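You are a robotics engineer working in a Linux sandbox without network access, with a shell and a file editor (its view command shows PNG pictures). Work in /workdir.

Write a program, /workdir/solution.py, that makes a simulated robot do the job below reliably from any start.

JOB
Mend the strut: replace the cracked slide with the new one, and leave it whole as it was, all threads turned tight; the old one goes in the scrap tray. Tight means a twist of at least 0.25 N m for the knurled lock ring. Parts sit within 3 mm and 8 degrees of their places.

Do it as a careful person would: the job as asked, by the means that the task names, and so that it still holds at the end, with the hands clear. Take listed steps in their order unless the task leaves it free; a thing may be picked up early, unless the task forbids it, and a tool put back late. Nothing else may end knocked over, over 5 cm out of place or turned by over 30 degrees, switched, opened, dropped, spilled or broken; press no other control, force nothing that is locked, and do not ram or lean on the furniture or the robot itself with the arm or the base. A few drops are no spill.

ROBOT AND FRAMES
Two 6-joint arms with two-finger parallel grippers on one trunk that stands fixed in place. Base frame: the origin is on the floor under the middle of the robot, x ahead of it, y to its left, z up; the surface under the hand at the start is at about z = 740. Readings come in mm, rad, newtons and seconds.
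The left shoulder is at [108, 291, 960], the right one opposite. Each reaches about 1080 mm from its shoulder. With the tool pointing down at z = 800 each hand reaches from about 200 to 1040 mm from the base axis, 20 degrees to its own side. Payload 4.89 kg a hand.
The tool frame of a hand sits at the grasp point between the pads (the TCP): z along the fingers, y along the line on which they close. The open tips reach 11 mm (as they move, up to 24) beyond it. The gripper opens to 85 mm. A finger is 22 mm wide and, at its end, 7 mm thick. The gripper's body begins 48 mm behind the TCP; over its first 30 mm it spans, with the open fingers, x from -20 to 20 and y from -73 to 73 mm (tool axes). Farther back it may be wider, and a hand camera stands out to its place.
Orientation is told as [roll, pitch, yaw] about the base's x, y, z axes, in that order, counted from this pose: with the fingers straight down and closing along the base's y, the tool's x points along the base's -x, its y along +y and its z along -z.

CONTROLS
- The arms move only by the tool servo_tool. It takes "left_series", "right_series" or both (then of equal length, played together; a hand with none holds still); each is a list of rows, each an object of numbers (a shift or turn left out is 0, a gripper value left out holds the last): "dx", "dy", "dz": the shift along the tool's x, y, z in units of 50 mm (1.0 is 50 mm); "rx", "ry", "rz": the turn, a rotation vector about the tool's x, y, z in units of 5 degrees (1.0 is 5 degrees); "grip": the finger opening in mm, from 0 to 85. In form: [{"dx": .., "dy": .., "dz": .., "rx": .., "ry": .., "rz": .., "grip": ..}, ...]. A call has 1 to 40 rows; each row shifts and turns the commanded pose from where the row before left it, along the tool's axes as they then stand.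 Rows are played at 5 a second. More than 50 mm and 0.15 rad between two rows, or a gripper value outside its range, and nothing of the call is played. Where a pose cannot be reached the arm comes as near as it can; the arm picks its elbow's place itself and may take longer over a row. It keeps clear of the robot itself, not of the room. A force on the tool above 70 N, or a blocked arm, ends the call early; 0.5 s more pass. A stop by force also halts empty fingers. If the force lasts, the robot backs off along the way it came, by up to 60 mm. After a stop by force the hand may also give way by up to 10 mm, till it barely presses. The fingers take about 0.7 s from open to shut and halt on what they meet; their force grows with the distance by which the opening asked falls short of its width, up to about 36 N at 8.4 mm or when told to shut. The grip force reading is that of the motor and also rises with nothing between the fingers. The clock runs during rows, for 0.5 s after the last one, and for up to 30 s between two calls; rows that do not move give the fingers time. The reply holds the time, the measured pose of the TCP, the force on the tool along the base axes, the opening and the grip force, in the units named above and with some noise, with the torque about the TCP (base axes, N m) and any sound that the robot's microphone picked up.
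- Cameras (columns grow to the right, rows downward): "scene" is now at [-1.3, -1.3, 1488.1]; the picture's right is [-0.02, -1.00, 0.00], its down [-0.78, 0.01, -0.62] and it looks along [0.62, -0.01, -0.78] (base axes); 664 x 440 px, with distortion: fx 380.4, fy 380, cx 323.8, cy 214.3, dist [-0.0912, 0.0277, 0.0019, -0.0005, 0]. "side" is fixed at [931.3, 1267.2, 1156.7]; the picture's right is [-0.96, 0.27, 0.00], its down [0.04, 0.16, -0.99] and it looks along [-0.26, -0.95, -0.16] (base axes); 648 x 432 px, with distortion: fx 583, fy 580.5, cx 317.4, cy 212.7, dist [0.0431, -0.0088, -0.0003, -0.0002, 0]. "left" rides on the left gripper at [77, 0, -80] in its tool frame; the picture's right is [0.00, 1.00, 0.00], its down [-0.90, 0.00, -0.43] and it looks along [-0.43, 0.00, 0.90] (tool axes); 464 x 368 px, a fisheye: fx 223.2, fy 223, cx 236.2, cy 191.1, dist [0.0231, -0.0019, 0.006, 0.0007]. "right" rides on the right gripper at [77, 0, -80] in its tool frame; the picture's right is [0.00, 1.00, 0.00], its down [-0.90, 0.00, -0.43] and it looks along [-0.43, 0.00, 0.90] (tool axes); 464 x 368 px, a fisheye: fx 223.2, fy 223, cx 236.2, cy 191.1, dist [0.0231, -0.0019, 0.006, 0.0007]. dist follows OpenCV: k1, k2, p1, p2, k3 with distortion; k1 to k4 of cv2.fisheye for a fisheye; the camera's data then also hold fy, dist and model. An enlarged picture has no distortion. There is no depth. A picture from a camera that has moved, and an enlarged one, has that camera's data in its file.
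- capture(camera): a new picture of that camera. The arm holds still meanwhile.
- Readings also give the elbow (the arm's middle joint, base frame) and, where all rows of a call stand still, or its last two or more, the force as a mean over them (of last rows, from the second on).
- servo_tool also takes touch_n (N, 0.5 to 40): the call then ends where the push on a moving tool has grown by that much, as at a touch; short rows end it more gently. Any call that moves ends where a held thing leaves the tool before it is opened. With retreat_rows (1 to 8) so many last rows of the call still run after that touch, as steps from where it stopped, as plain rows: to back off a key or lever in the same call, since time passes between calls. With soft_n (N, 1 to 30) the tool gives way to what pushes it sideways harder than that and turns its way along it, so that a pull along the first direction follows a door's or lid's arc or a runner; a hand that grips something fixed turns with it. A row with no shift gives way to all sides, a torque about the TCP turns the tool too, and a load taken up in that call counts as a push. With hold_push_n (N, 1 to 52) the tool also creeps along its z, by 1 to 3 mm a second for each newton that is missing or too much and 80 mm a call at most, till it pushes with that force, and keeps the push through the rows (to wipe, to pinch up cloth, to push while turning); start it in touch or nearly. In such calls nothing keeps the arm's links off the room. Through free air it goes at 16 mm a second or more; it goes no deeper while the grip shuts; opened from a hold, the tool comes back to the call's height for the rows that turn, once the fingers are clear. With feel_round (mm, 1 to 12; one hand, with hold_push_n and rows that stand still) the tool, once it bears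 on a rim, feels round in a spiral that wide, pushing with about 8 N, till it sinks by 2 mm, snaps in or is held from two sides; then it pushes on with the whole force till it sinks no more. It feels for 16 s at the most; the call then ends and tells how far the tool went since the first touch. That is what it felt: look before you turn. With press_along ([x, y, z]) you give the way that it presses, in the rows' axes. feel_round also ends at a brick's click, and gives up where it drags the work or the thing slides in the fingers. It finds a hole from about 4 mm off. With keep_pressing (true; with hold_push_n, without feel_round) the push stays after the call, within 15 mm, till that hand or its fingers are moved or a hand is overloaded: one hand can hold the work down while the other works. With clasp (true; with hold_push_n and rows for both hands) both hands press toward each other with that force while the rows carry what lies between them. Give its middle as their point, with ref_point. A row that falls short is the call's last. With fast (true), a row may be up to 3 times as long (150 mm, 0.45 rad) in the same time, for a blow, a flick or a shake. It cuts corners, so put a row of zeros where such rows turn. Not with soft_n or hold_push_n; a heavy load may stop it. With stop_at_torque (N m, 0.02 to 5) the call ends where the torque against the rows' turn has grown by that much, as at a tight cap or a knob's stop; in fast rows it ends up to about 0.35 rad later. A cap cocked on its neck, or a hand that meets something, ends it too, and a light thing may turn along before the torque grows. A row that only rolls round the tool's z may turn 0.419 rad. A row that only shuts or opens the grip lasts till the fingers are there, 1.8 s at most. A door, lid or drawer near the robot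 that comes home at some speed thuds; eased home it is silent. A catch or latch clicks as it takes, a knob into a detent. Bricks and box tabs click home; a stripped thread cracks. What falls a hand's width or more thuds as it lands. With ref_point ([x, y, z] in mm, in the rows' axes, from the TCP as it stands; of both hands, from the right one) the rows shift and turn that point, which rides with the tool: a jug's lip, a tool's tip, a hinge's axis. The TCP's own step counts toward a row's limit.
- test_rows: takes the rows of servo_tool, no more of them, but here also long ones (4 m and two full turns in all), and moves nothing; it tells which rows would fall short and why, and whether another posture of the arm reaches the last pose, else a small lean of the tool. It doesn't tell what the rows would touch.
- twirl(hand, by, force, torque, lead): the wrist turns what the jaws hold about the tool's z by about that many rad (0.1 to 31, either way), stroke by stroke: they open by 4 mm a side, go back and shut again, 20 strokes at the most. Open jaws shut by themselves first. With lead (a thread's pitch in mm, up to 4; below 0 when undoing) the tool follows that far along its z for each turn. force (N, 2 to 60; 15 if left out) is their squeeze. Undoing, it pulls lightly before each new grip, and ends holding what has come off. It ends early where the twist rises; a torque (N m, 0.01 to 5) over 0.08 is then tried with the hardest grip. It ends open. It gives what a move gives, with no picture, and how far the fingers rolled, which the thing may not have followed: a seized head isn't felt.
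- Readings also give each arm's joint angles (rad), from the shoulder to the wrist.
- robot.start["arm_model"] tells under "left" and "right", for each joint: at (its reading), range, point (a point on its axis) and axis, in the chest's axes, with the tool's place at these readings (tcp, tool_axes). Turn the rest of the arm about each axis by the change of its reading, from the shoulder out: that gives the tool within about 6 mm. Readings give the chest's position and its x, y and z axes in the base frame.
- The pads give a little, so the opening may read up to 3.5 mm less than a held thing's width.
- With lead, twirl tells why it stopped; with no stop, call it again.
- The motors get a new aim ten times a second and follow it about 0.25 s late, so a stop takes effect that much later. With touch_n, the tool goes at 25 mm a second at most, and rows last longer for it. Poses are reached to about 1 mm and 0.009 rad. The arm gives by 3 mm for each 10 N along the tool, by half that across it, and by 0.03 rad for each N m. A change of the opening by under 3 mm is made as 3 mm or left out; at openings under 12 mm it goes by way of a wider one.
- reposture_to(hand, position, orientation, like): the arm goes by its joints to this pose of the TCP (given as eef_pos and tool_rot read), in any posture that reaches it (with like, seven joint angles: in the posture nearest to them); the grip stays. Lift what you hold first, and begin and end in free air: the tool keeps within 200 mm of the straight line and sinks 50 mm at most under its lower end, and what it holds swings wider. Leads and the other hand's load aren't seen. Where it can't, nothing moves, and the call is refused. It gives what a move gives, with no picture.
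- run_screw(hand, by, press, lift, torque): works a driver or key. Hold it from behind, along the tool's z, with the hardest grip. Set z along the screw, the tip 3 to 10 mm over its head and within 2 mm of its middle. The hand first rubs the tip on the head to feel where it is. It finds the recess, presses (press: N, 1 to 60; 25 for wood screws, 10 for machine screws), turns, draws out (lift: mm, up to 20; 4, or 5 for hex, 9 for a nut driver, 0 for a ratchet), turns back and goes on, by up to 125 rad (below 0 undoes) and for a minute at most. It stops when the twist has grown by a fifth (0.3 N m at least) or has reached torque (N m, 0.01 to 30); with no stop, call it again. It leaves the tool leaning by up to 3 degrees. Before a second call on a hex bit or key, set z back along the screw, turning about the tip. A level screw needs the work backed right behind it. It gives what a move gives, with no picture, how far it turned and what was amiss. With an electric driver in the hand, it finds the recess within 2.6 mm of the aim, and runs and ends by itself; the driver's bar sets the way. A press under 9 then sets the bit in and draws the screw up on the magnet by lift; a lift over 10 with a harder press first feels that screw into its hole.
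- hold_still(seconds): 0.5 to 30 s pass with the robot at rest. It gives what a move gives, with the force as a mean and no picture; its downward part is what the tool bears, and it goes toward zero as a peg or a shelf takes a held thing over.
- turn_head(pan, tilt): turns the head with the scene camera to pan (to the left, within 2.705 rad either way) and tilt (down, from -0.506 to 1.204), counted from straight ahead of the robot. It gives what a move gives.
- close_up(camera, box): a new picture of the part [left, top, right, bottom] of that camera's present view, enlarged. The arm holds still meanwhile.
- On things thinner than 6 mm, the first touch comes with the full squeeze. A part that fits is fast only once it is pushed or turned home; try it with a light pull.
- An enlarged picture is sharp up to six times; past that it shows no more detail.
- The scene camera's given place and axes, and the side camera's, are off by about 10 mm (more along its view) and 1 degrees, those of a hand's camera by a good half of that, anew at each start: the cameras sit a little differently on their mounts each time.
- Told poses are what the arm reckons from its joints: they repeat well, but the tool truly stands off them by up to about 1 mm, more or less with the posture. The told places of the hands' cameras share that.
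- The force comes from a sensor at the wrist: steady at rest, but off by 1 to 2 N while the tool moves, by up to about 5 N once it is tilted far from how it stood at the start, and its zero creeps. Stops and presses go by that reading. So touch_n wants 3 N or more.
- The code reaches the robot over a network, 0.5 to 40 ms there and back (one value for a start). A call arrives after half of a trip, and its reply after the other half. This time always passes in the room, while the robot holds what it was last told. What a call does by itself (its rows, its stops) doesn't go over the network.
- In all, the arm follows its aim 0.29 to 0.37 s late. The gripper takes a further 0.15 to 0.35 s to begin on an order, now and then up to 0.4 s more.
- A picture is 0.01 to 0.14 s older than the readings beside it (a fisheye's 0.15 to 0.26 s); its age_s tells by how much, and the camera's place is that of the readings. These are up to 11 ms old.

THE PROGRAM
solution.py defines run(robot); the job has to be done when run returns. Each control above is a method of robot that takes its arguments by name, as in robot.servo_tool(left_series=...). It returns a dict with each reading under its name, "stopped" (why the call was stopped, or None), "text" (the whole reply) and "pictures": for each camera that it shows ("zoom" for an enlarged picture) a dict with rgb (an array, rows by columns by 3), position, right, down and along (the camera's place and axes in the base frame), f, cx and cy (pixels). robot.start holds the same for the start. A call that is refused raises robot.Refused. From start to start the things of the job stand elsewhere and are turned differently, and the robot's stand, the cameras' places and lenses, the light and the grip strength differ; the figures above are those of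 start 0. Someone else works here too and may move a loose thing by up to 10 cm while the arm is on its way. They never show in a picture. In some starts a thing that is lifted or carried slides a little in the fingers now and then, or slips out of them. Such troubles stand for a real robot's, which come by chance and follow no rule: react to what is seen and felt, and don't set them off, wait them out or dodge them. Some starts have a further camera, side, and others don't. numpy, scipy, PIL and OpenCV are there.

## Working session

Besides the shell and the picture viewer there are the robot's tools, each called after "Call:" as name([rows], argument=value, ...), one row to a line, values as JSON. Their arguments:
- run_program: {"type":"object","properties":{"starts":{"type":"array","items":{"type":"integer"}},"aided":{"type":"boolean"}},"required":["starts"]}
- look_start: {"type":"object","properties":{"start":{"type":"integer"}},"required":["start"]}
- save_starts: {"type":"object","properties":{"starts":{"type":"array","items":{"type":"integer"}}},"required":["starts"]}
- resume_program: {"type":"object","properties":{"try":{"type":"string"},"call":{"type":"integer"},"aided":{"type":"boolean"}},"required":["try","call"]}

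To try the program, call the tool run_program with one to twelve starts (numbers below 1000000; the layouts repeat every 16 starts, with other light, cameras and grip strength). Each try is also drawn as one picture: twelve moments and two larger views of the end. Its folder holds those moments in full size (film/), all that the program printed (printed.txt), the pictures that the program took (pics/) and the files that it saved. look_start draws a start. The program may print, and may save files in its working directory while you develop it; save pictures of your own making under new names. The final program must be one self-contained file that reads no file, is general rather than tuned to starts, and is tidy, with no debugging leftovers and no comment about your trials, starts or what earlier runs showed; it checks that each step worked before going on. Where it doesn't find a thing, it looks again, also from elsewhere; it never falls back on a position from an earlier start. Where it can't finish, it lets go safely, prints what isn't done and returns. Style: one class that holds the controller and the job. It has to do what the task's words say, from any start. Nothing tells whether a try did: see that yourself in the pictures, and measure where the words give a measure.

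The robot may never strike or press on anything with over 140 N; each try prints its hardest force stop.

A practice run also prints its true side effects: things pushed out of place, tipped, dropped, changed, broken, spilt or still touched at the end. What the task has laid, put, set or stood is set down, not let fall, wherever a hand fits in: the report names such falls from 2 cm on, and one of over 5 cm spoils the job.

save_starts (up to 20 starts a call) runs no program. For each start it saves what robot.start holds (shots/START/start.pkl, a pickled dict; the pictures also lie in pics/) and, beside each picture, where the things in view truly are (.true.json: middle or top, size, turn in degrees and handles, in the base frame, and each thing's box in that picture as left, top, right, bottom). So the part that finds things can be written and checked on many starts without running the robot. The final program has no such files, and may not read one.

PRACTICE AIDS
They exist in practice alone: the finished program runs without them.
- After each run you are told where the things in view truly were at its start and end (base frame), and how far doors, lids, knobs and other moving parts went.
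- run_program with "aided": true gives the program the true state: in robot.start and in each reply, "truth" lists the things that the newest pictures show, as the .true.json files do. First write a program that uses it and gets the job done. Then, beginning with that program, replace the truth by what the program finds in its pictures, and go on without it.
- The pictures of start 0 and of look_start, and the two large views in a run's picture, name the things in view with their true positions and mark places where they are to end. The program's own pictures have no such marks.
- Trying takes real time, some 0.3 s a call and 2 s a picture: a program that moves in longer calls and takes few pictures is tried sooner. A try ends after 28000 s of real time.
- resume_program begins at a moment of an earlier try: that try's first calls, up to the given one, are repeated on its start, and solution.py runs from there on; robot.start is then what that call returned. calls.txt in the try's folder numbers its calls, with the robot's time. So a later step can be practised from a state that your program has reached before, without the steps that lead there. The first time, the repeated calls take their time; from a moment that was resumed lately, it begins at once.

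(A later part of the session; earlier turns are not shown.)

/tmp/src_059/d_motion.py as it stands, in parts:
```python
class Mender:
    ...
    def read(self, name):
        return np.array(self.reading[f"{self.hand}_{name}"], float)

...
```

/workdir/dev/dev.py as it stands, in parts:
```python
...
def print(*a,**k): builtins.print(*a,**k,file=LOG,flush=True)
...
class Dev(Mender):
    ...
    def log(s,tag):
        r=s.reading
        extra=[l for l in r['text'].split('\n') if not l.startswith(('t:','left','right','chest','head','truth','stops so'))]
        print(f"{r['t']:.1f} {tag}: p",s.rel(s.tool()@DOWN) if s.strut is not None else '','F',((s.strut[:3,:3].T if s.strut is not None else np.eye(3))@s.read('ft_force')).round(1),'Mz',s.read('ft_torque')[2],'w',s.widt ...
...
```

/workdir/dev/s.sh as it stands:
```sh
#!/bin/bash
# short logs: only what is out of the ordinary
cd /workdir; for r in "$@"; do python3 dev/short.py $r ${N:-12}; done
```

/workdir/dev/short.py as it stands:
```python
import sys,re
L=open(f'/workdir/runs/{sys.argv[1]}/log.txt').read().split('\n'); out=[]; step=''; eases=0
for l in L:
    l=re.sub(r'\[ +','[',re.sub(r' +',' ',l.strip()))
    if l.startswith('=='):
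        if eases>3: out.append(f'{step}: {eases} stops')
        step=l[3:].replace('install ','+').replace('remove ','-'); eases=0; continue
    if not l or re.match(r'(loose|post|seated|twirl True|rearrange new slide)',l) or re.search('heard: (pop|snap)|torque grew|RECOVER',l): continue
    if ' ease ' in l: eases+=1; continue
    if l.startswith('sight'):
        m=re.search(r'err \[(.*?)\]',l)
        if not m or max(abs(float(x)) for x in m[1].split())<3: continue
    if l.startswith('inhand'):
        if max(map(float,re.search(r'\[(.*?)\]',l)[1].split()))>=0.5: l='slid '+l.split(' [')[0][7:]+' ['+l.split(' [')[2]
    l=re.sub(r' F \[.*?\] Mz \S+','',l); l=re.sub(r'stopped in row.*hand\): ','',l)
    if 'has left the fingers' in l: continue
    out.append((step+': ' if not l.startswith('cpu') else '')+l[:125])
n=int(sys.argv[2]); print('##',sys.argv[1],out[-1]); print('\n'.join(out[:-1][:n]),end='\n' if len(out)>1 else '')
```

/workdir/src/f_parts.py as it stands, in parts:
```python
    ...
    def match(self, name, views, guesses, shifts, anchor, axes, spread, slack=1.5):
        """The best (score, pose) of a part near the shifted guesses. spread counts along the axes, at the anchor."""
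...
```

Call:
run_program(starts=[112,113,114,115,116,117,118,119,120,121], aided=true)

```text
start 112: the program ran to its end; ended at 895 s after 456 calls; force stops 0; side effects: none; picture: runs/062_start112/film.png
truly, at the start (base frame, mm): new slide middle [885.0, 205.0, 755.0], turned 53.0 degrees; brace tube middle [777.0, 218.0, 808.0], turned -135.0 degrees; brace pin middle [703.0, 159.0, 808.0], turned -135.0 degrees; spacer sleeve middle [689.0, 131.0, 833.0], turned -135.0 degrees; strap collar middle [682.0, 124.0, 851.0], turned -135.0 degrees; knurled lock ring middle [689.0, 131.0, 866.0], turned -135.0 degrees; eye cap middle [689.0, 131.0, 907.0], turned -135.0 degrees; cracked slide middle [699.0, 140.0, 807.0], turned -135.0 degrees; scrap tray top [458.0, -53.0, 744.0], turned -129.0 degrees; scrap tray middle [458.0, -53.0, 755.0], turned -129.0 degrees
truly, at the end (base frame, mm): new slide middle [699.0, 140.0, 807.0], turned -135.0 degrees; brace tube middle [777.0, 219.0, 808.0], turned -135.0 degrees; brace pin middle [704.0, 160.0, 807.0], turned 47.0 degrees; spacer sleeve middle [690.0, 131.0, 834.0], turned -135.0 degrees; strap collar middle [603.0, 123.0, 752.0], turned 135.0 degrees; knurled lock ring middle [611.0, 268.0, 748.0], turned 25.0 degrees; eye cap middle [532.0, 201.0, 767.0], turned -135.0 degrees; cracked slide middle [458.0, -54.0, 759.0], turned -135.0 degrees; scrap tray top [458.0, -53.0, 744.0], turned -129.0 degrees; scrap tray middle [458.0, -53.0, 755.0], turned -129.0 degrees; strut leaflet middle [857.0, -22.0, 873.0], turned -133.0 degrees; set screw box middle [679.0, -269.0, 762.0], turned -138.0 degrees
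FAILED RuntimeError('too many tries with the collar')

start 113: the program ran to its end; ended at 1299 s after 652 calls; force stops 0; side effects: none; picture: runs/062_start113/film.png
truly, at the start (base frame, mm): new slide middle [1014.0, -188.0, 755.0], turned -25.0 degrees; brace tube middle [804.0, -195.0, 808.0], turned 180.0 degrees; brace pin middle [710.0, -184.0, 808.0], turned -180.0 degrees; spacer sleeve middle [680.0, -195.0, 833.0], turned 180.0 degrees; strap collar middle [670.0, -195.0, 851.0], turned 180.0 degrees; knurled lock ring middle [680.0, -195.0, 866.0], turned -180.0 degrees; eye cap middle [680.0, -195.0, 907.0], turned -180.0 degrees; cracked slide middle [694.0, -195.0, 807.0], turned 180.0 degrees; scrap tray top [386.0, -190.0, 744.0], turned -164.0 degrees; strut leaflet middle [713.0, -395.0, 873.0], turned 171.0 degrees; set screw box middle [390.0, -470.0, 762.0], turned 177.0 degrees
truly, at the end (base frame, mm): new slide middle [693.0, -196.0, 807.0], turned 178.0 degrees; brace tube middle [804.0, -196.0, 808.0], turned -180.0 degrees; brace pin middle [709.0, -186.0, 808.0], turned -179.0 degrees; spacer sleeve middle [681.0, -195.0, 833.0], turned -72.0 degrees; strap collar middle [670.0, -195.0, 851.0], turned -180.0 degrees; knurled lock ring middle [680.0, -195.0, 866.0], turned -156.0 degrees; eye cap middle [680.0, -195.0, 907.0], turned 0.0 degrees; cracked slide middle [386.0, -190.0, 759.0], turned 180.0 degrees; scrap tray top [386.0, -190.0, 744.0], turned -164.0 degrees; scrap tray middle [386.0, -190.0, 755.0], turned -164.0 degrees; set screw box middle [390.0, -470.0, 762.0], turned 177.0 degrees; strut leaflet middle [713.0, -395.0, 873.0], turned 171.0 degrees

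start 114: the program ran to its end; ended at 1394 s after 709 calls; force stops 0; side effects: none; picture: runs/062_start114/film.png
truly, at the start (base frame, mm): new slide middle [875.0, -104.0, 755.0], turned -95.0 degrees; brace tube middle [854.0, -245.0, 808.0], turned -180.0 degrees; brace pin middle [760.0, -234.0, 808.0], turned -180.0 degrees; spacer sleeve middle [730.0, -245.0, 833.0], turned -180.0 degrees; strap collar middle [720.0, -245.0, 851.0], turned -180.0 degrees; knurled lock ring middle [730.0, -245.0, 866.0], turned -180.0 degrees; eye cap middle [730.0, -245.0, 907.0], turned -180.0 degrees; cracked slide middle [744.0, -245.0, 807.0], turned -180.0 degrees; scrap tray top [428.0, -293.0, 744.0], turned -144.0 degrees; set screw box middle [440.0, -520.0, 762.0], turned 177.0 degrees; scrap tray middle [428.0, -293.0, 755.0], turned -144.0 degrees; strut leaflet middle [758.0, -428.0, 873.0], turned -179.0 degrees
truly, at the end (base frame, mm): new slide middle [744.0, -246.0, 807.0], turned 178.0 degrees; brace tube middle [854.0, -246.0, 808.0], turned -180.0 degrees; brace pin middle [760.0, -235.0, 808.0], turned -25.0 degrees; spacer sleeve middle [730.0, -245.0, 833.0], turned 179.0 degrees; strap collar middle [720.0, -245.0, 851.0], turned 180.0 degrees; knurled lock ring middle [730.0, -245.0, 866.0], turned 112.0 degrees; eye cap middle [730.0, -245.0, 907.0], turned 0.0 degrees; cracked slide middle [428.0, -293.0, 759.0], turned 180.0 degrees; scrap tray top [428.0, -293.0, 744.0], turned -144.0 degrees; scrap tray middle [428.0, -293.0, 755.0], turned -144.0 degrees; set screw box middle [440.0, -520.0, 762.0], turned 177.0 degrees; strut leaflet middle [758.0, -428.0, 873.0], turned -179.0 degrees

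start 115: the program ran to its end; ended at 2771 s after 1033 calls; force stops 0; side effects: none; picture: runs/062_start115/film.png
truly, at the start (base frame, mm): new slide middle [1048.0, -461.0, 755.0], turned 9.0 degrees; brace tube middle [754.0, -395.0, 808.0], turned -180.0 degrees; brace pin middle [660.0, -384.0, 808.0], turned -180.0 degrees; spacer sleeve middle [630.0, -395.0, 833.0], turned -180.0 degrees; strap collar middle [620.0, -395.0, 851.0], turned -180.0 degrees; knurled lock ring middle [630.0, -395.0, 866.0], turned -180.0 degrees; eye cap middle [630.0, -395.0, 907.0], turned -180.0 degrees; cracked slide middle [644.0, -395.0, 807.0], turned -180.0 degrees; scrap tray top [416.0, -394.0, 744.0], turned 163.0 degrees; scrap tray middle [416.0, -394.0, 755.0], turned 163.0 degrees; set screw box middle [340.0, -670.0, 762.0], turned 177.0 degrees; strut leaflet middle [722.0, -627.0, 873.0], turned -176.0 degrees
truly, at the end (base frame, mm): new slide middle [643.0, -396.0, 807.0], turned 178.0 degrees; brace tube middle [753.0, -395.0, 808.0], turned -179.0 degrees; brace pin middle [660.0, -384.0, 808.0], turned -178.0 degrees; spacer sleeve middle [631.0, -394.0, 833.0], turned 180.0 degrees; strap collar middle [729.0, -273.0, 765.0], turned -83.0 degrees; knurled lock ring middle [672.0, -242.0, 748.0], turned -107.0 degrees; eye cap middle [569.0, -234.0, 767.0], turned -180.0 degrees; cracked slide middle [416.0, -392.0, 759.0], turned 180.0 degrees; scrap tray top [416.0, -394.0, 744.0], turned 163.0 degrees; set screw box middle [359.0, -645.0, 762.0], turned 165.0 degrees; strut leaflet middle [722.0, -627.0, 873.0], turned -176.0 degrees; scrap tray middle [416.0, -394.0, 755.0], turned 163.0 degrees
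FAILED RuntimeError('too many tries with the collar')

start 116: the program ran to its end; ended at 1157 s after 581 calls; force stops 0; side effects: none; picture: runs/062_start116/film.png
truly, at the start (base frame, mm): new slide middle [1088.0, -260.0, 755.0], turned 111.0 degrees; brace tube middle [754.0, -345.0, 808.0], turned -180.0 degrees; brace pin middle [660.0, -334.0, 808.0], turned -180.0 degrees; spacer sleeve middle [630.0, -345.0, 833.0], turned -180.0 degrees; strap collar middle [620.0, -345.0, 851.0], turned -180.0 degrees; knurled lock ring middle [630.0, -345.0, 866.0], turned -180.0 degrees; eye cap middle [630.0, -345.0, 907.0], turned -180.0 degrees; cracked slide middle [644.0, -345.0, 807.0], turned -180.0 degrees; scrap tray top [385.0, -308.0, 744.0], turned 150.0 degrees; strut leaflet middle [632.0, -560.0, 873.0], turned -177.0 degrees; set screw box middle [340.0, -620.0, 762.0], turned 177.0 degrees
truly, at the end (base frame, mm): new slide middle [643.0, -346.0, 807.0], turned 178.0 degrees; brace tube middle [754.0, -346.0, 808.0], turned -180.0 degrees; brace pin middle [660.0, -335.0, 808.0], turned 154.0 degrees; spacer sleeve middle [631.0, -345.0, 833.0], turned -179.0 degrees; strap collar middle [620.0, -345.0, 851.0], turned 180.0 degrees; knurled lock ring middle [630.0, -345.0, 866.0], turned -74.0 degrees; eye cap middle [630.0, -345.0, 907.0], turned 0.0 degrees; cracked slide middle [384.0, -306.0, 759.0], turned 180.0 degrees; scrap tray top [385.0, -308.0, 744.0], turned 150.0 degrees; scrap tray middle [385.0, -308.0, 755.0], turned 150.0 degrees; set screw box middle [340.0, -620.0, 762.0], turned 177.0 degrees; strut leaflet middle [632.0, -560.0, 873.0], turned -177.0 degrees

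start 117: the program ran to its end; ended at 1326 s after 703 calls; force stops 0; side effects: none; picture: runs/062_start117/film.png
truly, at the start (base frame, mm): new slide middle [1047.0, 408.0, 755.0], turned -136.0 degrees; brace tube middle [848.0, 218.0, 808.0], turned -135.0 degrees; brace pin middle [774.0, 159.0, 808.0], turned -135.0 degrees; spacer sleeve middle [760.0, 131.0, 833.0], turned -135.0 degrees; strap collar middle [753.0, 124.0, 851.0], turned -135.0 degrees; knurled lock ring middle [760.0, 131.0, 866.0], turned -135.0 degrees; eye cap middle [760.0, 131.0, 907.0], turned -135.0 degrees; cracked slide middle [770.0, 140.0, 807.0], turned -135.0 degrees; scrap tray top [622.0, -11.0, 744.0], turned -112.0 degrees; scrap tray middle [622.0, -11.0, 755.0], turned -112.0 degrees
truly, at the end (base frame, mm): new slide middle [770.0, 139.0, 807.0], turned -137.0 degrees; brace tube middle [848.0, 217.0, 808.0], turned -135.0 degrees; brace pin middle [775.0, 158.0, 808.0], turned -135.0 degrees; spacer sleeve middle [761.0, 131.0, 833.0], turned -135.0 degrees; strap collar middle [753.0, 123.0, 851.0], turned -136.0 degrees; knurled lock ring middle [760.0, 131.0, 866.0], turned 1.0 degrees; eye cap middle [760.0, 131.0, 907.0], turned -135.0 degrees; cracked slide middle [621.0, -10.0, 759.0], turned -135.0 degrees; scrap tray top [622.0, -11.0, 744.0], turned -112.0 degrees; scrap tray middle [622.0, -11.0, 755.0], turned -112.0 degrees; set screw box middle [750.0, -269.0, 762.0], turned -138.0 degrees; strut leaflet middle [1002.0, 69.0, 873.0], turned -131.0 degrees

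start 118: the program ran to its end; ended at 1090 s after 559 calls; force stops 0; side effects: none; picture: runs/062_start118/film.png
truly, at the start (base frame, mm): new slide middle [773.0, 666.0, 755.0], turned -138.0 degrees; brace tube middle [777.0, 431.0, 808.0], turned -135.0 degrees; brace pin middle [703.0, 372.0, 808.0], turned -135.0 degrees; spacer sleeve middle [689.0, 343.0, 833.0], turned -135.0 degrees; strap collar middle [682.0, 336.0, 851.0], turned -135.0 degrees; knurled lock ring middle [689.0, 343.0, 866.0], turned -135.0 degrees; eye cap middle [689.0, 343.0, 907.0], turned -135.0 degrees; cracked slide middle [699.0, 353.0, 807.0], turned -135.0 degrees; scrap tray top [607.0, 189.0, 744.0], turned -145.0 degrees; set screw box middle [679.0, -57.0, 762.0], turned -138.0 degrees; scrap tray middle [607.0, 189.0, 755.0], turned -145.0 degrees
truly, at the end (base frame, mm): new slide middle [699.0, 351.0, 807.0], turned -137.0 degrees; brace tube middle [778.0, 430.0, 808.0], turned -135.0 degrees; brace pin middle [704.0, 370.0, 808.0], turned -133.0 degrees; spacer sleeve middle [689.0, 343.0, 833.0], turned 153.0 degrees; strap collar middle [682.0, 336.0, 851.0], turned -135.0 degrees; knurled lock ring middle [689.0, 343.0, 866.0], turned -25.0 degrees; eye cap middle [689.0, 343.0, 907.0], turned 46.0 degrees; cracked slide middle [607.0, 190.0, 759.0], turned -136.0 degrees; scrap tray top [607.0, 189.0, 744.0], turned -145.0 degrees; scrap tray middle [607.0, 189.0, 755.0], turned -145.0 degrees; set screw box middle [679.0, -57.0, 762.0], turned -138.0 degrees; strut leaflet middle [945.0, 298.0, 873.0], turned -139.0 degrees

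start 119: the program ran to its end; ended at 1145 s after 572 calls; force stops 0; side effects: none; picture: runs/062_start119/film.png
truly, at the start (base frame, mm): new slide middle [1059.0, 521.0, 755.0], turned 177.0 degrees; brace tube middle [848.0, 289.0, 808.0], turned -135.0 degrees; brace pin middle [774.0, 230.0, 808.0], turned -135.0 degrees; spacer sleeve middle [760.0, 202.0, 833.0], turned -135.0 degrees; strap collar middle [753.0, 194.0, 851.0], turned -135.0 degrees; knurled lock ring middle [760.0, 202.0, 866.0], turned -135.0 degrees; eye cap middle [760.0, 202.0, 907.0], turned -135.0 degrees; cracked slide middle [770.0, 211.0, 807.0], turned -135.0 degrees; scrap tray top [585.0, 108.0, 744.0], turned -135.0 degrees; scrap tray middle [585.0, 108.0, 755.0], turned -135.0 degrees
truly, at the end (base frame, mm): new slide middle [770.0, 210.0, 807.0], turned -137.0 degrees; brace tube middle [849.0, 288.0, 808.0], turned -135.0 degrees; brace pin middle [775.0, 230.0, 808.0], turned -133.0 degrees; spacer sleeve middle [760.0, 202.0, 833.0], turned -134.0 degrees; strap collar middle [753.0, 194.0, 851.0], turned -135.0 degrees; knurled lock ring middle [760.0, 202.0, 866.0], turned -35.0 degrees; eye cap middle [760.0, 202.0, 907.0], turned 45.0 degrees; cracked slide middle [586.0, 108.0, 759.0], turned -135.0 degrees; scrap tray top [585.0, 108.0, 744.0], turned -135.0 degrees; scrap tray middle [585.0, 108.0, 755.0], turned -135.0 degrees; set screw box middle [750.0, -198.0, 762.0], turned -138.0 degrees; strut leaflet middle [979.0, 128.0, 873.0], turned -127.0 degrees

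start 120: the program ran to its end; ended at 1436 s after 728 calls; force stops 0; side effects: none; picture: runs/062_start120/film.png
truly, at the start (base frame, mm): new slide middle [1052.0, -302.0, 755.0], turned 21.0 degrees; brace tube middle [854.0, -345.0, 808.0], turned -180.0 degrees; brace pin middle [760.0, -334.0, 808.0], turned -180.0 degrees; spacer sleeve middle [730.0, -345.0, 833.0], turned -180.0 degrees; strap collar middle [720.0, -345.0, 851.0], turned -180.0 degrees; knurled lock ring middle [730.0, -345.0, 866.0], turned -180.0 degrees; eye cap middle [730.0, -345.0, 907.0], turned -180.0 degrees; cracked slide middle [744.0, -345.0, 807.0], turned -180.0 degrees; scrap tray top [493.0, -437.0, 744.0], turned -140.0 degrees; set screw box middle [440.0, -620.0, 762.0], turned 177.0 degrees; scrap tray middle [493.0, -437.0, 755.0], turned -140.0 degrees
truly, at the end (base frame, mm): new slide middle [743.0, -345.0, 807.0], turned 179.0 degrees; brace tube middle [853.0, -345.0, 808.0], turned -179.0 degrees; brace pin middle [759.0, -335.0, 808.0], turned -25.0 degrees; spacer sleeve middle [731.0, -344.0, 833.0], turned -64.0 degrees; strap collar middle [720.0, -344.0, 851.0], turned 180.0 degrees; knurled lock ring middle [730.0, -345.0, 866.0], turned 171.0 degrees; eye cap middle [730.0, -345.0, 907.0], turned -180.0 degrees; cracked slide middle [493.0, -436.0, 759.0], turned -180.0 degrees; scrap tray top [493.0, -437.0, 744.0], turned -140.0 degrees; scrap tray middle [493.0, -437.0, 755.0], turned -140.0 degrees; set screw box middle [440.0, -620.0, 762.0], turned 177.0 degrees; strut leaflet middle [849.0, -595.0, 873.0], turned -179.0 degrees

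start 121: the program ran to its end; ended at 1268 s after 601 calls; force stops 0; side effects: none; picture: runs/062_start121/film.png
truly, at the start (base frame, mm): new slide middle [886.0, 484.0, 755.0], turned 31.0 degrees; brace tube middle [777.0, 218.0, 808.0], turned -135.0 degrees; brace pin middle [703.0, 159.0, 808.0], turned -135.0 degrees; spacer sleeve middle [689.0, 131.0, 833.0], turned -135.0 degrees; strap collar middle [682.0, 124.0, 851.0], turned -135.0 degrees; knurled lock ring middle [689.0, 131.0, 866.0], turned -135.0 degrees; eye cap middle [689.0, 131.0, 907.0], turned -135.0 degrees; cracked slide middle [699.0, 140.0, 807.0], turned -135.0 degrees; scrap tray top [459.0, -78.0, 744.0], turned -132.0 degrees; scrap tray middle [459.0, -78.0, 755.0], turned -132.0 degrees
truly, at the end (base frame, mm): new slide middle [699.0, 139.0, 807.0], turned -137.0 degrees; brace tube middle [778.0, 217.0, 808.0], turned -135.0 degrees; brace pin middle [704.0, 158.0, 808.0], turned -133.0 degrees; spacer sleeve middle [690.0, 131.0, 833.0], turned -70.0 degrees; strap collar middle [683.0, 123.0, 851.0], turned -135.0 degrees; knurled lock ring middle [689.0, 131.0, 866.0], turned -4.0 degrees; eye cap middle [689.0, 131.0, 907.0], turned 45.0 degrees; cracked slide middle [458.0, -80.0, 759.0], turned -135.0 degrees; scrap tray top [459.0, -78.0, 744.0], turned -132.0 degrees; scrap tray middle [459.0, -78.0, 755.0], turned -132.0 degrees; set screw box middle [679.0, -269.0, 762.0], turned -138.0 degrees; strut leaflet middle [900.0, 40.0, 873.0], turned -142.0 degrees
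```

```bash
cd /workdir; N=40 dev/s.sh 062_start112 062_start115 | cut -c1-200
```

```text
## 062_start112 cpu 84 t 894.8 rss 400
: HUNT new slide [204.3 -84.1 0.1] [-172.6 -0.3 0.4] err [0.8 0.3 0.4] -1 tilt 0
436s +tube: slid tube [0.1 -0.4 3. 0.3 -0.2 -0.2]
493s +pin: DROP pin [32.8 35.6 69.4] [40.2 -0. -0.2]
493s +pin: pin: dropped on purpose
493s +pin: HUNT pin [12.5 125.6 8.7] [164.9 0.4 -0.2] err [1. 0.7 1.8] 180 tilt 90
538s +pin: rearrange pin
643s +collar: DROP collar [-59.8 -29.1 42.1] [-119.2 0.2 -0. ]
643s +collar: collar: dropped on purpose
643s +collar: HUNT collar [-75.6 -3.1 15.8] [-115.2 -20.3 89.7] err [1. 0.2 0.3] -0 tilt 90
694s +collar: rearrange collar
694s +collar: collar: the fingers have missed the collar
694s +collar: 721.3 play fell short: p [-92.1 13.8 39.5] [-20.3 -29.9 -10.3] w 44.4
694s +collar: 723.4 play fell short: p [-86.4 15.7 89.3] [-20.3 -29.9 -10.3] w 44.4
723s +collar: rearrange collar
723s +collar: collar: the fingers have missed the collar
723s +collar: 740.0 play fell short: p [-91.4 17.6 39.2] [-19.5 -29.9 -10.4] w 44.4
723s +collar: 742.1 play fell short: p [-85.7 20.3 89.2] [-19.5 -29.9 -10.4] w 44.4
742s +collar: rearrange collar
742s +collar: 755.6 play fell short: p [-89.9 22.7 39.3] [-17.6 -30. -10.2] w 30.5
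742s +collar: collar: the fingers have missed the collar
742s +collar: 758.5 play fell short: p [-89.9 22.4 38.8] [-17.7 -29.9 -10.2] w 44.9
742s +collar: 760.6 play fell short: p [-85.6 25. 89.8] [-17.7 -29.9 -10.2] w 44.9
761s +collar: rearrange collar
761s +collar: collar: the fingers have missed the collar
761s +collar: 783.1 play fell short: p [-87.7 30. 39. ] [162.3 28.4 10. ] w 45.1
761s +collar: 785.2 play fell short: p [-84. 31.4 90.2] [162.1 28.2 10.4] w 45.1
785s +collar: rearrange collar
785s +collar: rearrange collar
785s +collar: 804.0 play the held thing left the tool; the comman
785s +collar: collar: the fingers have missed the collar
809s +collar: rearrange collar
809s +collar: 823.4 play LOST : p [-80.8 44.7 53.5] [166. 28. 11.4] w 0.0 the held thing left the tool; the comman
809s +collar: HUNT collar [-74.1 37.1 16.8] [-90.5 -22.2 -89. ] err [1.3 0.7 1.1] -1 tilt 90
850s +collar: rearrange collar
850s +collar: collar: the fingers have missed the collar
850s +collar: 892.6 play fell short: p [-64.8 49.4 38.8] [-0.5 4.2 -9.9] w 44.9
850s +collar: 894.8 play fell short: p [-65.7 50.5 93.2] [-0.5 4.2 -9.9] w 44.9
850s +collar: Traceback (most recent call last):
850s +collar: File "solution.py", line 2007, in guarded
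850s +collar: try: f()
## 062_start115 cpu 673 t 2771.1 rss 568
: HUNT new slide [431. -63.5 0.1] [-171.5 -0.2 0. ] err [0.5 0.5 -0.3] -1 tilt 0
236s -spacer: slid spacer [0.6 -0. -5.6 0. 0.5 0. ]
388s +new slide: inhand new slide [0.28 0.36] [0.1 0. 0.9 0. -2.6 0.4]
519s +pin: DROP pin [102.3 -28.8 22.6] [-145. 0.2 -0. ]
519s +pin: pin: dropped on purpose
519s +pin: HUNT pin [102.3 -28. 19.6] [-145.7 -0.2 2.2] err [1.4 -0.3 0.4] 0 tilt 90
612s -pin: NOT THERE pin
612s -pin: HUNT pin [143.9 -1.9 19.2] [-139.5 -0.1 -0.3] err [1. 0.4 -0.4] -1 tilt 90
612s -pin: rearrange pin
612s -pin: 702.0 play LOST : p [90.9 31.8 141.6] [116.4 -4.3 4.5] w 0.0 heard: thud | the held thing left the tool; the comma
612s -pin: HUNT pin [143.9 -42.5 20.1] [51.2 -0.5 -1.8] err [0.7 0.7 0.2] 0 tilt 90
761s +tube: slid tube [-0.1 -0.1 3.3 1.4 -1.4 0.2]
886s +collar: DROP collar [80.6 54.3 41.4] [115.8 -0.1 -0.1]
886s +collar: collar: dropped on purpose
886s +collar: HUNT collar [74.6 64.6 16.5] [87.3 -20.4 89.4] err [0.5 -9.8 -12.6] 2 tilt 90
1112s +collar: rearrange collar
1112s +collar: sight collar [91.1 123.8 16.9] [97.1 -20.5 89.8] err [1.6 -6.4 -12.3] 0 tilt 90
1112s +collar: rearrange collar
1112s +collar: NOT THERE collar
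1112s +collar: HUNT collar [-350.9 -347.8 13.3] [4.4 -20.1 76.2] err [-458.2 -476.8 -14.2] -93 tilt 90
1112s +collar: rearrange collar
1112s +collar: NOT THERE collar
1112s +collar: HUNT collar [-352.8 -347.6 13.5] [4.5 -20.5 76.1] err [-460. -476.6 -14.1] -93 tilt 90
1112s +collar: rearrange collar
1112s +collar: NOT THERE collar
1112s +collar: HUNT collar [-197.3 6.5 18.1] [0.3 -19.7 90.1] err [-304.6 -122.1 -11. ] -97 tilt 90
1112s +collar: rearrange collar
1112s +collar: rearrange collar
1112s +collar: NOT THERE collar
1112s +collar: HUNT collar [-351.9 -347.6 13.7] [4.5 -20.5 76.1] err [-459.1 -476.7 -13.9] -93 tilt 90
1112s +collar: rearrange collar
1112s +collar: NOT THERE collar
1112s +collar: HUNT collar [0.5 -0.2 104. ] [-177.7 -0.1 -0.1] err [-86.8 -121.3 85.4] 85 tilt 90
1112s +collar: NOT THERE collar
1112s +collar: HUNT collar [0.5 -0.6 104. ] [-177.9 -0. -0.2] err [-86.8 -121.8 85.4] 85 tilt 90
1112s +collar: collar: the fingers have missed the collar
2206s +collar: NOT THERE collar
2206s +collar: HUNT collar [-343.3 -347.8 13.5] [175.6 -21. -77.4] err [-431.3 -476.9 -14.4] 78 tilt 90
2206s +collar: rearrange collar
2206s +collar: NOT THERE collar
```

```bash
cd /workdir; sed -n '/== 694s/,$p' runs/062_start112/log.txt | cut -c1-220 | head -90
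```

```text
== 694s install collar
    rearrange collar
    loose collar 0.54 [-76.2  -2.7  16.4] [-115.2  -21.    90.1] err [0.4 0.5 0.7] -0 tilt 90
    sight collar [-76.2  -2.7  16.4] [-115.2  -21.    90.1] err [0.4 0.5 0.7] -0 tilt 90
collar: the fingers have missed the collar
718.0   RECOVER held None: p [-91.8  13.5  39.1] [-20.1 -29.9 -10.5] F [-11.9  -4.5  22.4] Mz 0.13 w 30.5 
721.3   play fell short: p [-92.1  13.8  39.5] [-20.3 -29.9 -10.3] F [ 0.6 -0.6  0.5] Mz -0.04 w 44.4 
723.4   play fell short: p [-86.4  15.7  89.3] [-20.3 -29.9 -10.3] F [ 0.6 -0.6  0.4] Mz -0.04 w 44.4 
== 723s install collar
    rearrange collar
    loose collar 0.53 [-75.4   2.1  16.5] [-114.7  -21.    90.2] err [0.4 0.4 0.8] 0 tilt 90
    sight collar [-75.4   2.1  16.5] [-114.7  -21.    90.2] err [0.4 0.4 0.8] 0 tilt 90
collar: the fingers have missed the collar
736.8   RECOVER held None: p [-91.1  17.4  38.9] [-19.4 -29.9 -10.5] F [-11.9  -4.2  20.4] Mz 0.1 w 30.5 
740.0   play fell short: p [-91.4  17.6  39.2] [-19.5 -29.9 -10.4] F [ 0.9 -0.5  0.6] Mz -0.07 w 44.4 
742.1   play fell short: p [-85.7  20.3  89.2] [-19.5 -29.9 -10.4] F [ 0.4 -0.6  0.2] Mz -0.04 w 44.4 
== 742s install collar
    rearrange collar
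    loose collar 0.52 [-74.5   7.1  16.6] [-113.   -21.    90.1] err [0.3 0.3 0.9] -0 tilt 90
    sight collar [-74.5   7.1  16.6] [-113.   -21.    90.1] err [0.3 0.3 0.9] -0 tilt 90
755.6   play fell short: p [-89.9  22.7  39.3] [-17.6 -30.  -10.2] F [-9.1 -4.3 20.1] Mz 0.12 w 30.5 
collar: the fingers have missed the collar
755.6   RECOVER held None: p [-89.9  22.7  39.3] [-17.6 -30.  -10.2] F [-9.1 -4.3 20.1] Mz 0.12 w 30.5 
758.5   play fell short: p [-89.9  22.4  38.8] [-17.7 -29.9 -10.2] F [ 0.7 -0.1  0.7] Mz -0.06 w 44.9 
760.6   play fell short: p [-85.6  25.   89.8] [-17.7 -29.9 -10.2] F [ 0.3 -0.3  0.3] Mz -0.04 w 44.9 
== 761s install collar
    rearrange collar
    loose collar 0.65 [-73.6  13.   16.3] [-112.5  -21.    88.7] err [0.4 1.3 0.8] -2 tilt 90
    sight collar [-73.6  13.   16.3] [-112.5  -21.    88.7] err [0.4 1.3 0.8] -2 tilt 90
collar: the fingers have missed the collar
779.8   RECOVER held None: p [-87.2  29.8  38.5] [162.3  28.4  10.2] F [-8.3 -3.1 16.9] Mz 0.1 w 31.7 
783.1   play fell short: p [-87.7  30.   39. ] [162.3  28.4  10. ] F [ 0.4 -0.5 -0. ] Mz -0.03 w 45.1 
785.2   play fell short: p [-84.   31.4  90.2] [162.1  28.2  10.4] F [ 0.1 -0.8 -0.1] Mz -0.03 w 45.1 
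== 785s install collar
    rearrange collar
    loose collar 0.74 [-69.1  21.2  16.4] [-106.5  -21.3   90.2] err [0.9 0.6 0.8] 0 tilt 90
    sight collar [-69.1  21.2  16.4] [-106.5  -21.3   90.2] err [0.9 0.6 0.8] 0 tilt 90
    rearrange collar
    loose collar 0.66 [-69.7  21.   16.4] [-108.4  -21.5   89.1] err [0.6 0.6 0.8] -1 tilt 90
    sight collar [-69.7  21.   16.4] [-108.4  -21.5   89.1] err [0.6 0.6 0.8] -1 tilt 90
804.0   play stopped in row 1 (left hand): the held thing left the tool; the commanded pose is now the measured one: p [-84.4  37.2  39.6] [166.8  28.8  10.7] F [-3.  -2.4  7.9] Mz -0.01 w 30.5 stopped in row 1 (left han
collar: the fingers have missed the collar
804.0   RECOVER held None: p [-84.4  37.2  39.6] [166.8  28.8  10.7] F [-3.  -2.4  7.9] Mz -0.01 w 30.5 stopped in row 1 (left hand): the held thing left the tool; the comman
== 809s install collar
    rearrange collar
    loose collar 0.68 [-67.8  28.7  16.1] [-108.9  -21.7   88.1] err [0.5 0.5 0.6] -2 tilt 90
    sight collar [-67.8  28.7  16.1] [-108.9  -21.7   88.1] err [0.5 0.5 0.6] -2 tilt 90
823.4   play LOST : p [-80.8  44.7  53.5] [166.   28.   11.4] F [-2.6 -1.3  6.2] Mz -0.08 w 0.0 stopped in row 3 (left hand): the held thing left the tool; the comman
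collar: the collar has left the fingers
823.4   RECOVER held collar: p [-80.8  44.7  53.5] [166.   28.   11.4] F [-2.6 -1.3  6.2] Mz -0.08 w 0.0 stopped in row 3 (left hand): the held thing left the tool; the comman
    loose collar 0.14 [-59.8  36.8  -0.6] [-80.7  -0.3  -0.7] err [ 6.9  1.1 -5.6] 9 tilt 90
    loose collar 0.12 [-67.3  37.5   0.6] [-108.3   -0.     1.5] err [ 4.1  1.4 -4.3] -18 tilt 90
    loose collar 0.58 [-59.9  37.   16.3] [-90.2 -21.3  90.8] err [1.4 0.6 0.5] -0 tilt 90
    loose collar 0.58 [-60.   37.   16.4] [-90.3 -21.4  90.8] err [1.4 0.6 0.6] -0 tilt 90
    loose collar 0.58 [-73.9  37.   16.2] [-90.3 -21.4 -89.2] err [1.4 0.6 0.6] -0 tilt 90
    loose collar 0.58 [-74.   37.   16.2] [-90.3 -21.4 -89.2] err [1.4 0.6 0.6] -0 tilt 90
    loose collar 0.08 [-69.4  34.1  15.5] [-92.7 -34.5  13. ] err [-2.1  0.6  3.3] -3 tilt 90
    loose collar 0.08 [-69.3  34.1  15.2] [-92.5 -34.3  13. ] err [-2.1  0.6  3.1] -3 tilt 90
    loose collar 0.58 [-60.2  37.2  17.9] [-90.7 -23.6  90.7] err [1.2 0.8 1.7] -1 tilt 90
    loose collar 0.58 [-59.9  37.1  16.9] [-90.  -22.6  90.2] err [1.4 0.7 1. ] -0 tilt 90
    loose collar 0.38 [-60.   57.3  18.5] [ 90.3  16.3 -92.4] err [1.3 1.3 9.2] -180 tilt 90
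    loose collar 0.31 [-75.1  45.3  27.8] [-93.2 -46.4 -93. ] err [0.6 5.8 8.2] -3 tilt 90
    loose collar 0.10 [-69.2  33.1   9.4] [-92.  -24.2  12.5] err [-1.9 -0.6 -0.5] -2 tilt 90
    loose collar 0.13 [-69.6  34.6  13.5] [-88.9 -15.5   1.6] err [-1.8  0.4  5.6] 1 tilt 90
    loose collar 0.59 [-60.1  37.1  17.3] [-90.4 -22.8  90.4] err [1.3 0.7 1.4] -0 tilt 90
    loose collar 0.59 [-60.1  37.1  17.5] [-90.6 -23.   90.8] err [1.2 0.7 1.5] -1 tilt 90
    loose collar 0.59 [-74.1  37.2  17.3] [-90.6 -23.  -89.2] err [1.2 0.7 1.4] -1 tilt 90
    loose collar 0.59 [-74.1  37.2  17.4] [-90.5 -23.  -89.2] err [1.2 0.7 1.5] -1 tilt 90
    loose collar 0.21 [-60.9  36.4  12.7] [-87.3 -12.1  38.2] err [2.5 1.4 4. ] 3 tilt 90
    loose collar 0.17 [-61.7  37.3   9.7] [ 88.6   4.1 -36.1] err [  2.2 -18.4   4.1] 179 tilt 90
    loose collar 0.58 [-60.   37.   16.5] [-90.2 -21.7  91.2] err [1.4 0.6 0.7] -0 tilt 90
    loose collar 0.17 [-79.   53.8  18.8] [102.7 -21.1  61.1] err [-2.4 -1.3  6.3] -167 tilt 90
    loose collar 0.59 [-74.   37.   16.3] [-90.2 -21.7 -88.8] err [1.4 0.6 0.7] -0 tilt 90
    loose collar 0.16 [-66.5  54.2  25.1] [ 102.7  -21.1 -118.9] err [-2.4 -1.3  6.3] -167 tilt 90
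    loose collar 0.18 [-60.9  35.8  11.1] [-86.1  -7.2  14.9] err [4.8 0.7 4.6] 4 tilt 90
    loose collar 0.14 [-69.1  56.7  11.5] [ 82.6  -1.6 -13.1] err [-3.7  0.6  6.1] 173 tilt 90
    loose collar 0.58 [-60.1  37.1  17. ] [-90.5 -22.2  91. ] err [1.3 0.7 1.1] -1 tilt 90
    loose collar 0.41 [-73.7  37.3  15.5] [ 91.2 -22.   88.7] err [  1.8 -18.   -0.1] -179 tilt 90
    loose collar 0.59 [-74.1  37.1  16.8] [-90.5 -22.2 -89. ] err [1.3 0.7 1.1] -1 tilt 90
    loose collar 0.42 [-59.7  37.5  15.8] [ 91.2 -22.  -91.3] err [  1.8 -18.   -0.1] -179 tilt 90
    HUNT collar [-74.1  37.1  16.8] [-90.5 -22.2 -89. ] err [1.3 0.7 1.1] -1 tilt 90
== 850s install collar
    rearrange collar
    loose collar 0.48 [-73.7  37.1  16.8] [-90.1 -22.1 -88.3] err [1.6 0.8 1.2] -0 tilt 90
    sight collar [-73.7  37.1  16.8] [-90.1 -22.1 -88.3] err [1.6 0.8 1.2] -0 tilt 90
collar: the fingers have missed the collar
889.8   RECOVER held None: p [-64.8  49.3  38.7] [ -0.5   4.2 -10. ] F [-0.3 -2.2 12.1] Mz -0.03 w 30.7 
892.6   play fell short: p [-64.8  49.4  38.8] [-0.5  4.2 -9.9] F [ 0.6 -0.2 -0.1] Mz -0.03 w 44.9 
894.8   play fell short: p [-65.7  50.5  93.2] [-0.5  4.2 -9.9] F [ 0.9 -0.1 -0.3] Mz -0.04 w 44.9 
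Traceback (most recent call last):
```

```bash
cd /workdir; cat src/d_motion.py
```

```text
class Mender:
    """Drives one arm through the job."""

    def __init__(self, robot):
        self.robot = robot
        self.reading = robot.start
        self.hand = "left"
        self.aim = self.tool()
        self.settled = 1
        self.mount = np.eye(4)
        self.lens = None
        self.gain = None
        self.strut = None
        self.poses = {}
        self.held = None
        self.hold = np.eye(4)
        self.held_width = 0
        self.fast = set()
        self.threaded = True
        self.doubted = set()
        self.blocked = []
        self.force_zero = np.zeros(3)
        self.room = None
        self.bench = None

    # ------------------------------------------------------------ readings

    def read(self, name):
        return np.array(self.reading[f"{self.hand}_{name}"], float)

    def tool(self):
        pose = frame(self.read("eef_pos"), *np.degrees(self.read("tool_rot"))[::-1])
        return pose @ DOWN

    def width(self):
        return float(self.read("gripper_width"))

    def use(self, hand):
        self.hand, self.settled = hand, 1
        self.aim = self.tool()

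    # ------------------------------------------------------------ planning

    def side(self):
        return 1 if self.hand == "left" else -1

    def shoulder(self):
        return np.array(self.reading["chest position"]) + [60, self.side() * 420, 0]

    def posture(self, tool):
        return posture(tool, self.shoulder(), self.side())

    def things(self, *left_out):
        return [(SHAPES[name], pose) for name, pose in self.poses.items() if name not in (self.held, *left_out)]

    def clear(self, tool, width, margin, left_out=(), load=None, edge=FAR_EDGE):
        """Whether the arm reaches the pose, with the hand and its load (shape, pose in the hand) clear of all else."""
        arm = self.posture(tool)
        if arm is None or abs(arm[0]) > 2.98 or (arm[1][:, 2] - arm[1][:, 3]).min() < BENCH + 6:
            return False
        hand = gripper(round(width))
        points = np.vstack([dots(hand, tool), *([dots(load[0], tool @ load[1], 200)] if load else [])])
        if points[:, 2].min() < self.strut[2, 3] + min(margin, 10):
            return False
        if (apply(inv(self.strut), arm[1][:, :3])[:, 1] - arm[1][:, 3]).min() < edge:
            return False
        for body, pose in self.things(*left_out):
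            wide = 6 if body is SHAPES["leaflet"] else 0
            if (ball_gap(arm[1], body, pose) < margin + wide or gap(points, body, pose) < margin + wide
                    or gap(dots(body, pose), hand, tool) < margin):
                return False
        return True

    def way(self, start, goal, step=35, turn=0.12):
        """Poses along a straight way; the hand turns the way round that its last joint allows."""
        ends = []
        for tool in (start, goal):
            lean, spin = lean_and_spin(tool)
            arm = self.posture(tool)
            swing = np.arctan2(*(tool[:3, 3] - self.shoulder())[1::-1])
            near = swing - (arm[0] if arm else 0)
            ends.append(np.r_[tool[:3, 3], lean, near + (spin - near + np.pi) % (2 * np.pi) - np.pi])
        change = ends[1] - ends[0]
        count = int(max(norm(change[:3]) / step, norm(change[3:]) / turn)) + 1
        return [twist(p[:6]) @ frame(yaw=np.degrees(p[6])) @ DOWN for p in np.linspace(*ends, count + 1)[1:]]

    def route(self, goal, narrow=False):
        """Up, across and down again, as low as the things on the way allow; None if there is no such way."""
        load = (SHAPES[self.held], self.hold) if self.held else None
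        berth = 6 if narrow else 20 if load else 12

        def free(start, end, margin):
            return all(self.clear(pose, self.width(), margin(pose[:3, 3]), load=load, edge=-np.inf)
                       for pose in self.way(start, end, 20))

        def across(place):
            return min(berth, 0.3 * norm(place - self.aim[:3, 3]) - 3, 0.3 * norm(place - goal[:3, 3]) + 1)

        if not self.clear(goal, self.width(), 1, load=load):
            return None
        step, extras = goal[2, 3] - self.aim[2, 3], (0, 30, 60, 100, 150, 210, 280)
        level = [(max(step, 0) + extra, max(-step, 0) + extra) for extra in extras]
        for rises in level + sorted(product(extras, extras), key=sum):
            first, second = (frame(rise * UP) @ pose for rise, pose in zip(rises, (self.aim, goal)))
            legs = [(self.aim, first, lambda _: -3), (first, second, across), (second, goal, lambda _: 1)]
            legs = [leg for leg in legs if norm(untwist(inv(leg[0]) @ leg[1])) > 1e-3]
            if all(free(*leg) for leg in legs):
                return [pose for start, end, _ in legs for pose in self.way(start, end)]
        return None

    # ------------------------------------------------------------ moving

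    def play(self, poses, grip=None, rest=2, **options):
        """Leads the hand through the poses. Returns why it was stopped, or None."""
        poses = [*poses, *[poses[-1] if poses else self.aim] * rest]
        for first in range(0, len(poses), 40):
            batch = poses[first:first + 40]
            rows = [servo_row(before, pose, grip) for before, pose in zip([self.aim, *batch], batch)]
            self.reading = self.robot.servo_tool(**{self.hand + "_series": rows}, **options)
            self.aim = batch[-1]
            stopped = self.follow_aim("hold_push_n" in options)
            if "snap" in self.reading["text"]:
                self.fast.add("cap")
            if self.held and "left the tool" in str(stopped):
                raise RuntimeError(f"the {self.held} has left the fingers")
            if stopped:
                return stopped
        return None

    def follow_aim(self, crept):
        """Keeps track of the commanded pose, which the rows count from."""
        tool = self.tool()
        force = tool[:3, :3].T @ self.force()
        loaded = norm(force) > 6
        if loaded:
            tool = tool @ frame(-force * [0.15, 0.15, 0.3])
        error = untwist(inv(self.aim) @ tool)
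        stopped = self.reading["stopped"]
        if not stopped and not crept and (norm(error[:3]) > 5 or norm(error[3:]) > 0.06):
            stopped = "fell short"
        if stopped or crept:
            self.aim, self.settled = tool, 1
        elif not loaded:
            self.settled = min(self.settled + 1, 5)
            self.aim = self.aim @ twist(error / self.settled)
        return stopped

    def go(self, goal, step=35, turn=0.12, **options):
        return self.play(self.way(self.aim, goal, step, turn), **options)

    def spin(self, goal, step, **options):
        """Turns the hand about its own axis in steps of that many rad, and then settles at the goal."""
        way = self.way(self.aim, goal, turn=step)
        angles = np.cumsum([untwist(inv(a) @ b)[5] for a, b in zip([self.aim, *way], way)])
        return self.play([*[self.aim @ frame(yaw=np.degrees(angle)) for angle in angles], goal], rest=1, **options)

    def shift(self, by, step=35, **options):
        return self.go(frame(by) @ self.aim, step, **options)

    def grip(self, width):
        return self.play([], grip=width, rest=1)

    def travel(self, goal):
        poses = self.route(goal)
        if poses is None:
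            poses = self.route(goal, narrow=True)
        stopped = "there is no free way" if poses is None else self.play(poses)
        if stopped:
            raise RuntimeError(stopped)

    def force(self):
        return self.read("ft_force") - self.force_zero

    def ease(self, goal, force, step):
        """Goes straight to the goal until the hand meets that force. Returns by how much it is short of the goal."""
        way = goal[:3, 3] - self.aim[:3, 3]
        if self.go(goal, step, touch_n=force, rest=1):
            self.play([])
            self.check_grip()
        return (goal - self.tool())[:3, 3] @ way / max(norm(way), 1e-6)

    def eased_off(self, goal, way):
        """The goal, shifted across the way by as much as the hand is being pushed aside."""
        force, way = self.force(), way / norm(way)
        return frame(np.clip(0.15 * (force - way * (force @ way)), -1.5, 1.5)) @ goal

    def feed(self, by, forces, step, slack):
        """Shifts the hand with these forces in turn, yielding sideways. Returns whether it arrived, within slack."""
        goal = frame(by) @ self.aim
        for force in forces:
            if self.ease(goal, force, step) < slack:
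                return True
            goal = self.eased_off(goal, by)
        return False

    def check_grip(self):
        if self.held and self.width() < self.held_width - 5:
            raise RuntimeError(f"the {self.held} has left the fingers")

    # ------------------------------------------------------------ looking

    def view(self, picture):
        pose = camera_pose(picture) @ self.mount
        hand = [(gripper(round(self.width())), self.tool())]
        if self.gain is None:
            self.gain = balance(picture["rgb"])
        return dict(picture, pose=pose, hand=hand, gain=self.gain, edges=edge_maps(picture["rgb"]))

    def glance(self):
        picture = self.robot.capture(camera=self.hand)["pictures"][self.hand]
        self.lens = dict(picture, pose=inv(self.tool()) @ camera_pose(picture))
        return self.view(picture)

    def eye(self, tool):
        return tool @ self.lens["pose"] @ self.mount

    def zoom(self, point, size):
        """An enlarged picture of about size mm round a point."""
        seen = apply(inv(self.eye(self.tool())), point)
        half = np.clip(self.lens["f"] * np.arctan2(size / 2, norm(seen)), 32, 150)
        limit = np.array(self.lens["rgb"].shape[1::-1])
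        middle = np.clip(project(self.lens, seen), half, limit - half)
        corners = np.r_[middle - half, middle + half].astype(int).tolist()
        return self.view(self.robot.close_up(camera=self.hand, box=corners)["pictures"]["zoom"])

    def viewpoint(self, point, distance, yaw, pitch=0, roll=0):
        """The tool's pose that has the point before its camera, in the clear part of the picture."""
        tool = frame(yaw=yaw, pitch=pitch, roll=roll) @ DOWN
        tool[:3, 3] = point - apply(self.eye(tool), distance * np.array([0, -0.2, 0.98]))
        return tool

    def look_at(self, point, distance, yaw, size=None, pitch=0):
        """A picture of the point from above, leaning toward the robot if it has to; None if the arm can't get there."""
        tool = self.viewpoint(point, distance, yaw, pitch)
        x, y = (point - self.shoulder())[:2]
        for lean in (0, 12, 24, 36):
            poses = self.route(turned(tool, point, np.array([y, -x, 0]) / np.hypot(x, y), lean))
            if poses is not None and not self.play(poses):
                return self.zoom(point, size) if size else self.glance()
        return None
```

```bash
cd /workdir; python3 - <<'EOF'
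import glob,re
# every hunt: best score seen, and whether right
for f in sorted(glob.glob('runs/0[4-6]*/log.txt')):
    if int(f.split('/')[1][:3])<49: continue
    L=open(f).read().split('\n'); sc=[]
    for l in L:
        m=re.match(r'\s+(loose|post|seated) (.*?) (-?\d\.\d\d) \[(.*?)\]',l)
        if m: sc.append((float(m[3]),[float(x) for x in m[4].split()]))
        m=re.match(r'\s+HUNT (.*?) \[(.*?)\] \[(.*?)\] err \[(.*?)\]',l)
        if m:
            p=[float(x) for x in m[2].split()]; e=max(abs(float(x)) for x in m[4].split())
            s=[a for a,q in sc if max(abs(x-y) for x,y in zip(p,q))<0.3]
            s=max(s) if s else None
            if e>5 or (s is not None and s<0.52): print(f.split('/')[1],m[1],p,'score',s,'err',e)
        if l.startswith('==') or 'HUNT' in l or 'NOT THERE' in l: sc=[]
EOF
```

```text
049_start64 tube [170.7, -181.5, 16.4] score 0.4 err 33.1
051_start50 tube [189.8, 152.8, 12.5] score 0.49 err 0.8
051_start50 tube [5.8, 112.6, 13.8] score 0.49 err 1.2
051_start50 tube [31.3, -8.5, 31.8] score 0.43 err 32.7
051_start57 tube [17.2, 106.8, 16.2] score 0.41 err 1.6
051_start58 tube [12.1, 103.0, 17.7] score 0.51 err 1.1
051_start62 tube [241.0, 3.6, 22.8] score 0.43 err 28.3
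051_start62 tube [240.6, -3.6, 25.6] score 0.41 err 29.6
051_start62 tube [36.3, -20.7, 19.2] score 0.35 err 27.8
051_start62 tube [36.5, -21.2, 17.8] score 0.37 err 28.1
051_start62 tube [196.4, -79.5, 26.8] score 0.36 err 70.7
051_start65 tube [28.1, 124.6, 8.2] score 0.49 err 2.0
051_start65 tube [8.7, 106.3, 10.5] score 0.5 err 1.1
052_start57 tube [18.2, 20.6, 51.7] score 0.48 err 7.4
052_start59 tube [44.8, -16.2, 28.8] score None err 8.5
052_start61 tube [234.6, -13.5, 13.5] score None err 24.2
052_start61 tube [248.2, -40.0, 8.0] score None err 191.7
059_start104 collar [-78.0, -191.2, 15.8] score 0.52 err 141.2
059_start104 collar [-91.9, -190.7, 14.2] score 0.5 err 140.5
059_start104 collar [0.8, -0.2, 104.0] score 0.45 err 93.5
059_start104 collar [0.7, -0.2, 104.0] score 0.46 err 93.6
059_start104 collar [-60.4, -51.4, 0.8] score 0.46 err 9.7
059_start104 collar [-60.1, -51.6, -0.6] score 0.47 err 11.2
059_start110 collar [104.5, 66.2, 2.4] score 0.49 err 8.5
059_start110 collar [104.9, 65.2, 1.4] score 0.47 err 9.6
059_start96 collar [-186.8, -170.7, 16.1] score 0.78 err 260.2
059_start96 collar [76.3, 62.3, 1.9] score 0.45 err 4.6
059_start96 collar [77.2, 62.8, 1.1] score 0.47 err 5.4
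059_start96 collar [76.6, 60.9, 2.4] score 0.47 err 4.1
062_start115 collar [74.6, 64.6, 16.5] score 0.43 err 12.6
062_start115 collar [-350.9, -347.8, 13.3] score 0.56 err 476.8
062_start115 collar [-352.8, -347.6, 13.5] score 0.56 err 476.6
062_start115 collar [-197.3, 6.5, 18.1] score 0.46 err 304.6
062_start115 collar [-351.9, -347.6, 13.7] score 0.6 err 476.7
062_start115 collar [0.5, -0.2, 104.0] score 0.41 err 121.3
062_start115 collar [0.5, -0.6, 104.0] score 0.43 err 121.8
062_start115 collar [-343.3, -347.8, 13.5] score 0.48 err 476.9
062_start115 collar [-109.7, -174.6, 15.5] score 0.51 err 306.0
062_start121 cap [62.0, 93.6, 16.8] score 0.47 err 2.1
```

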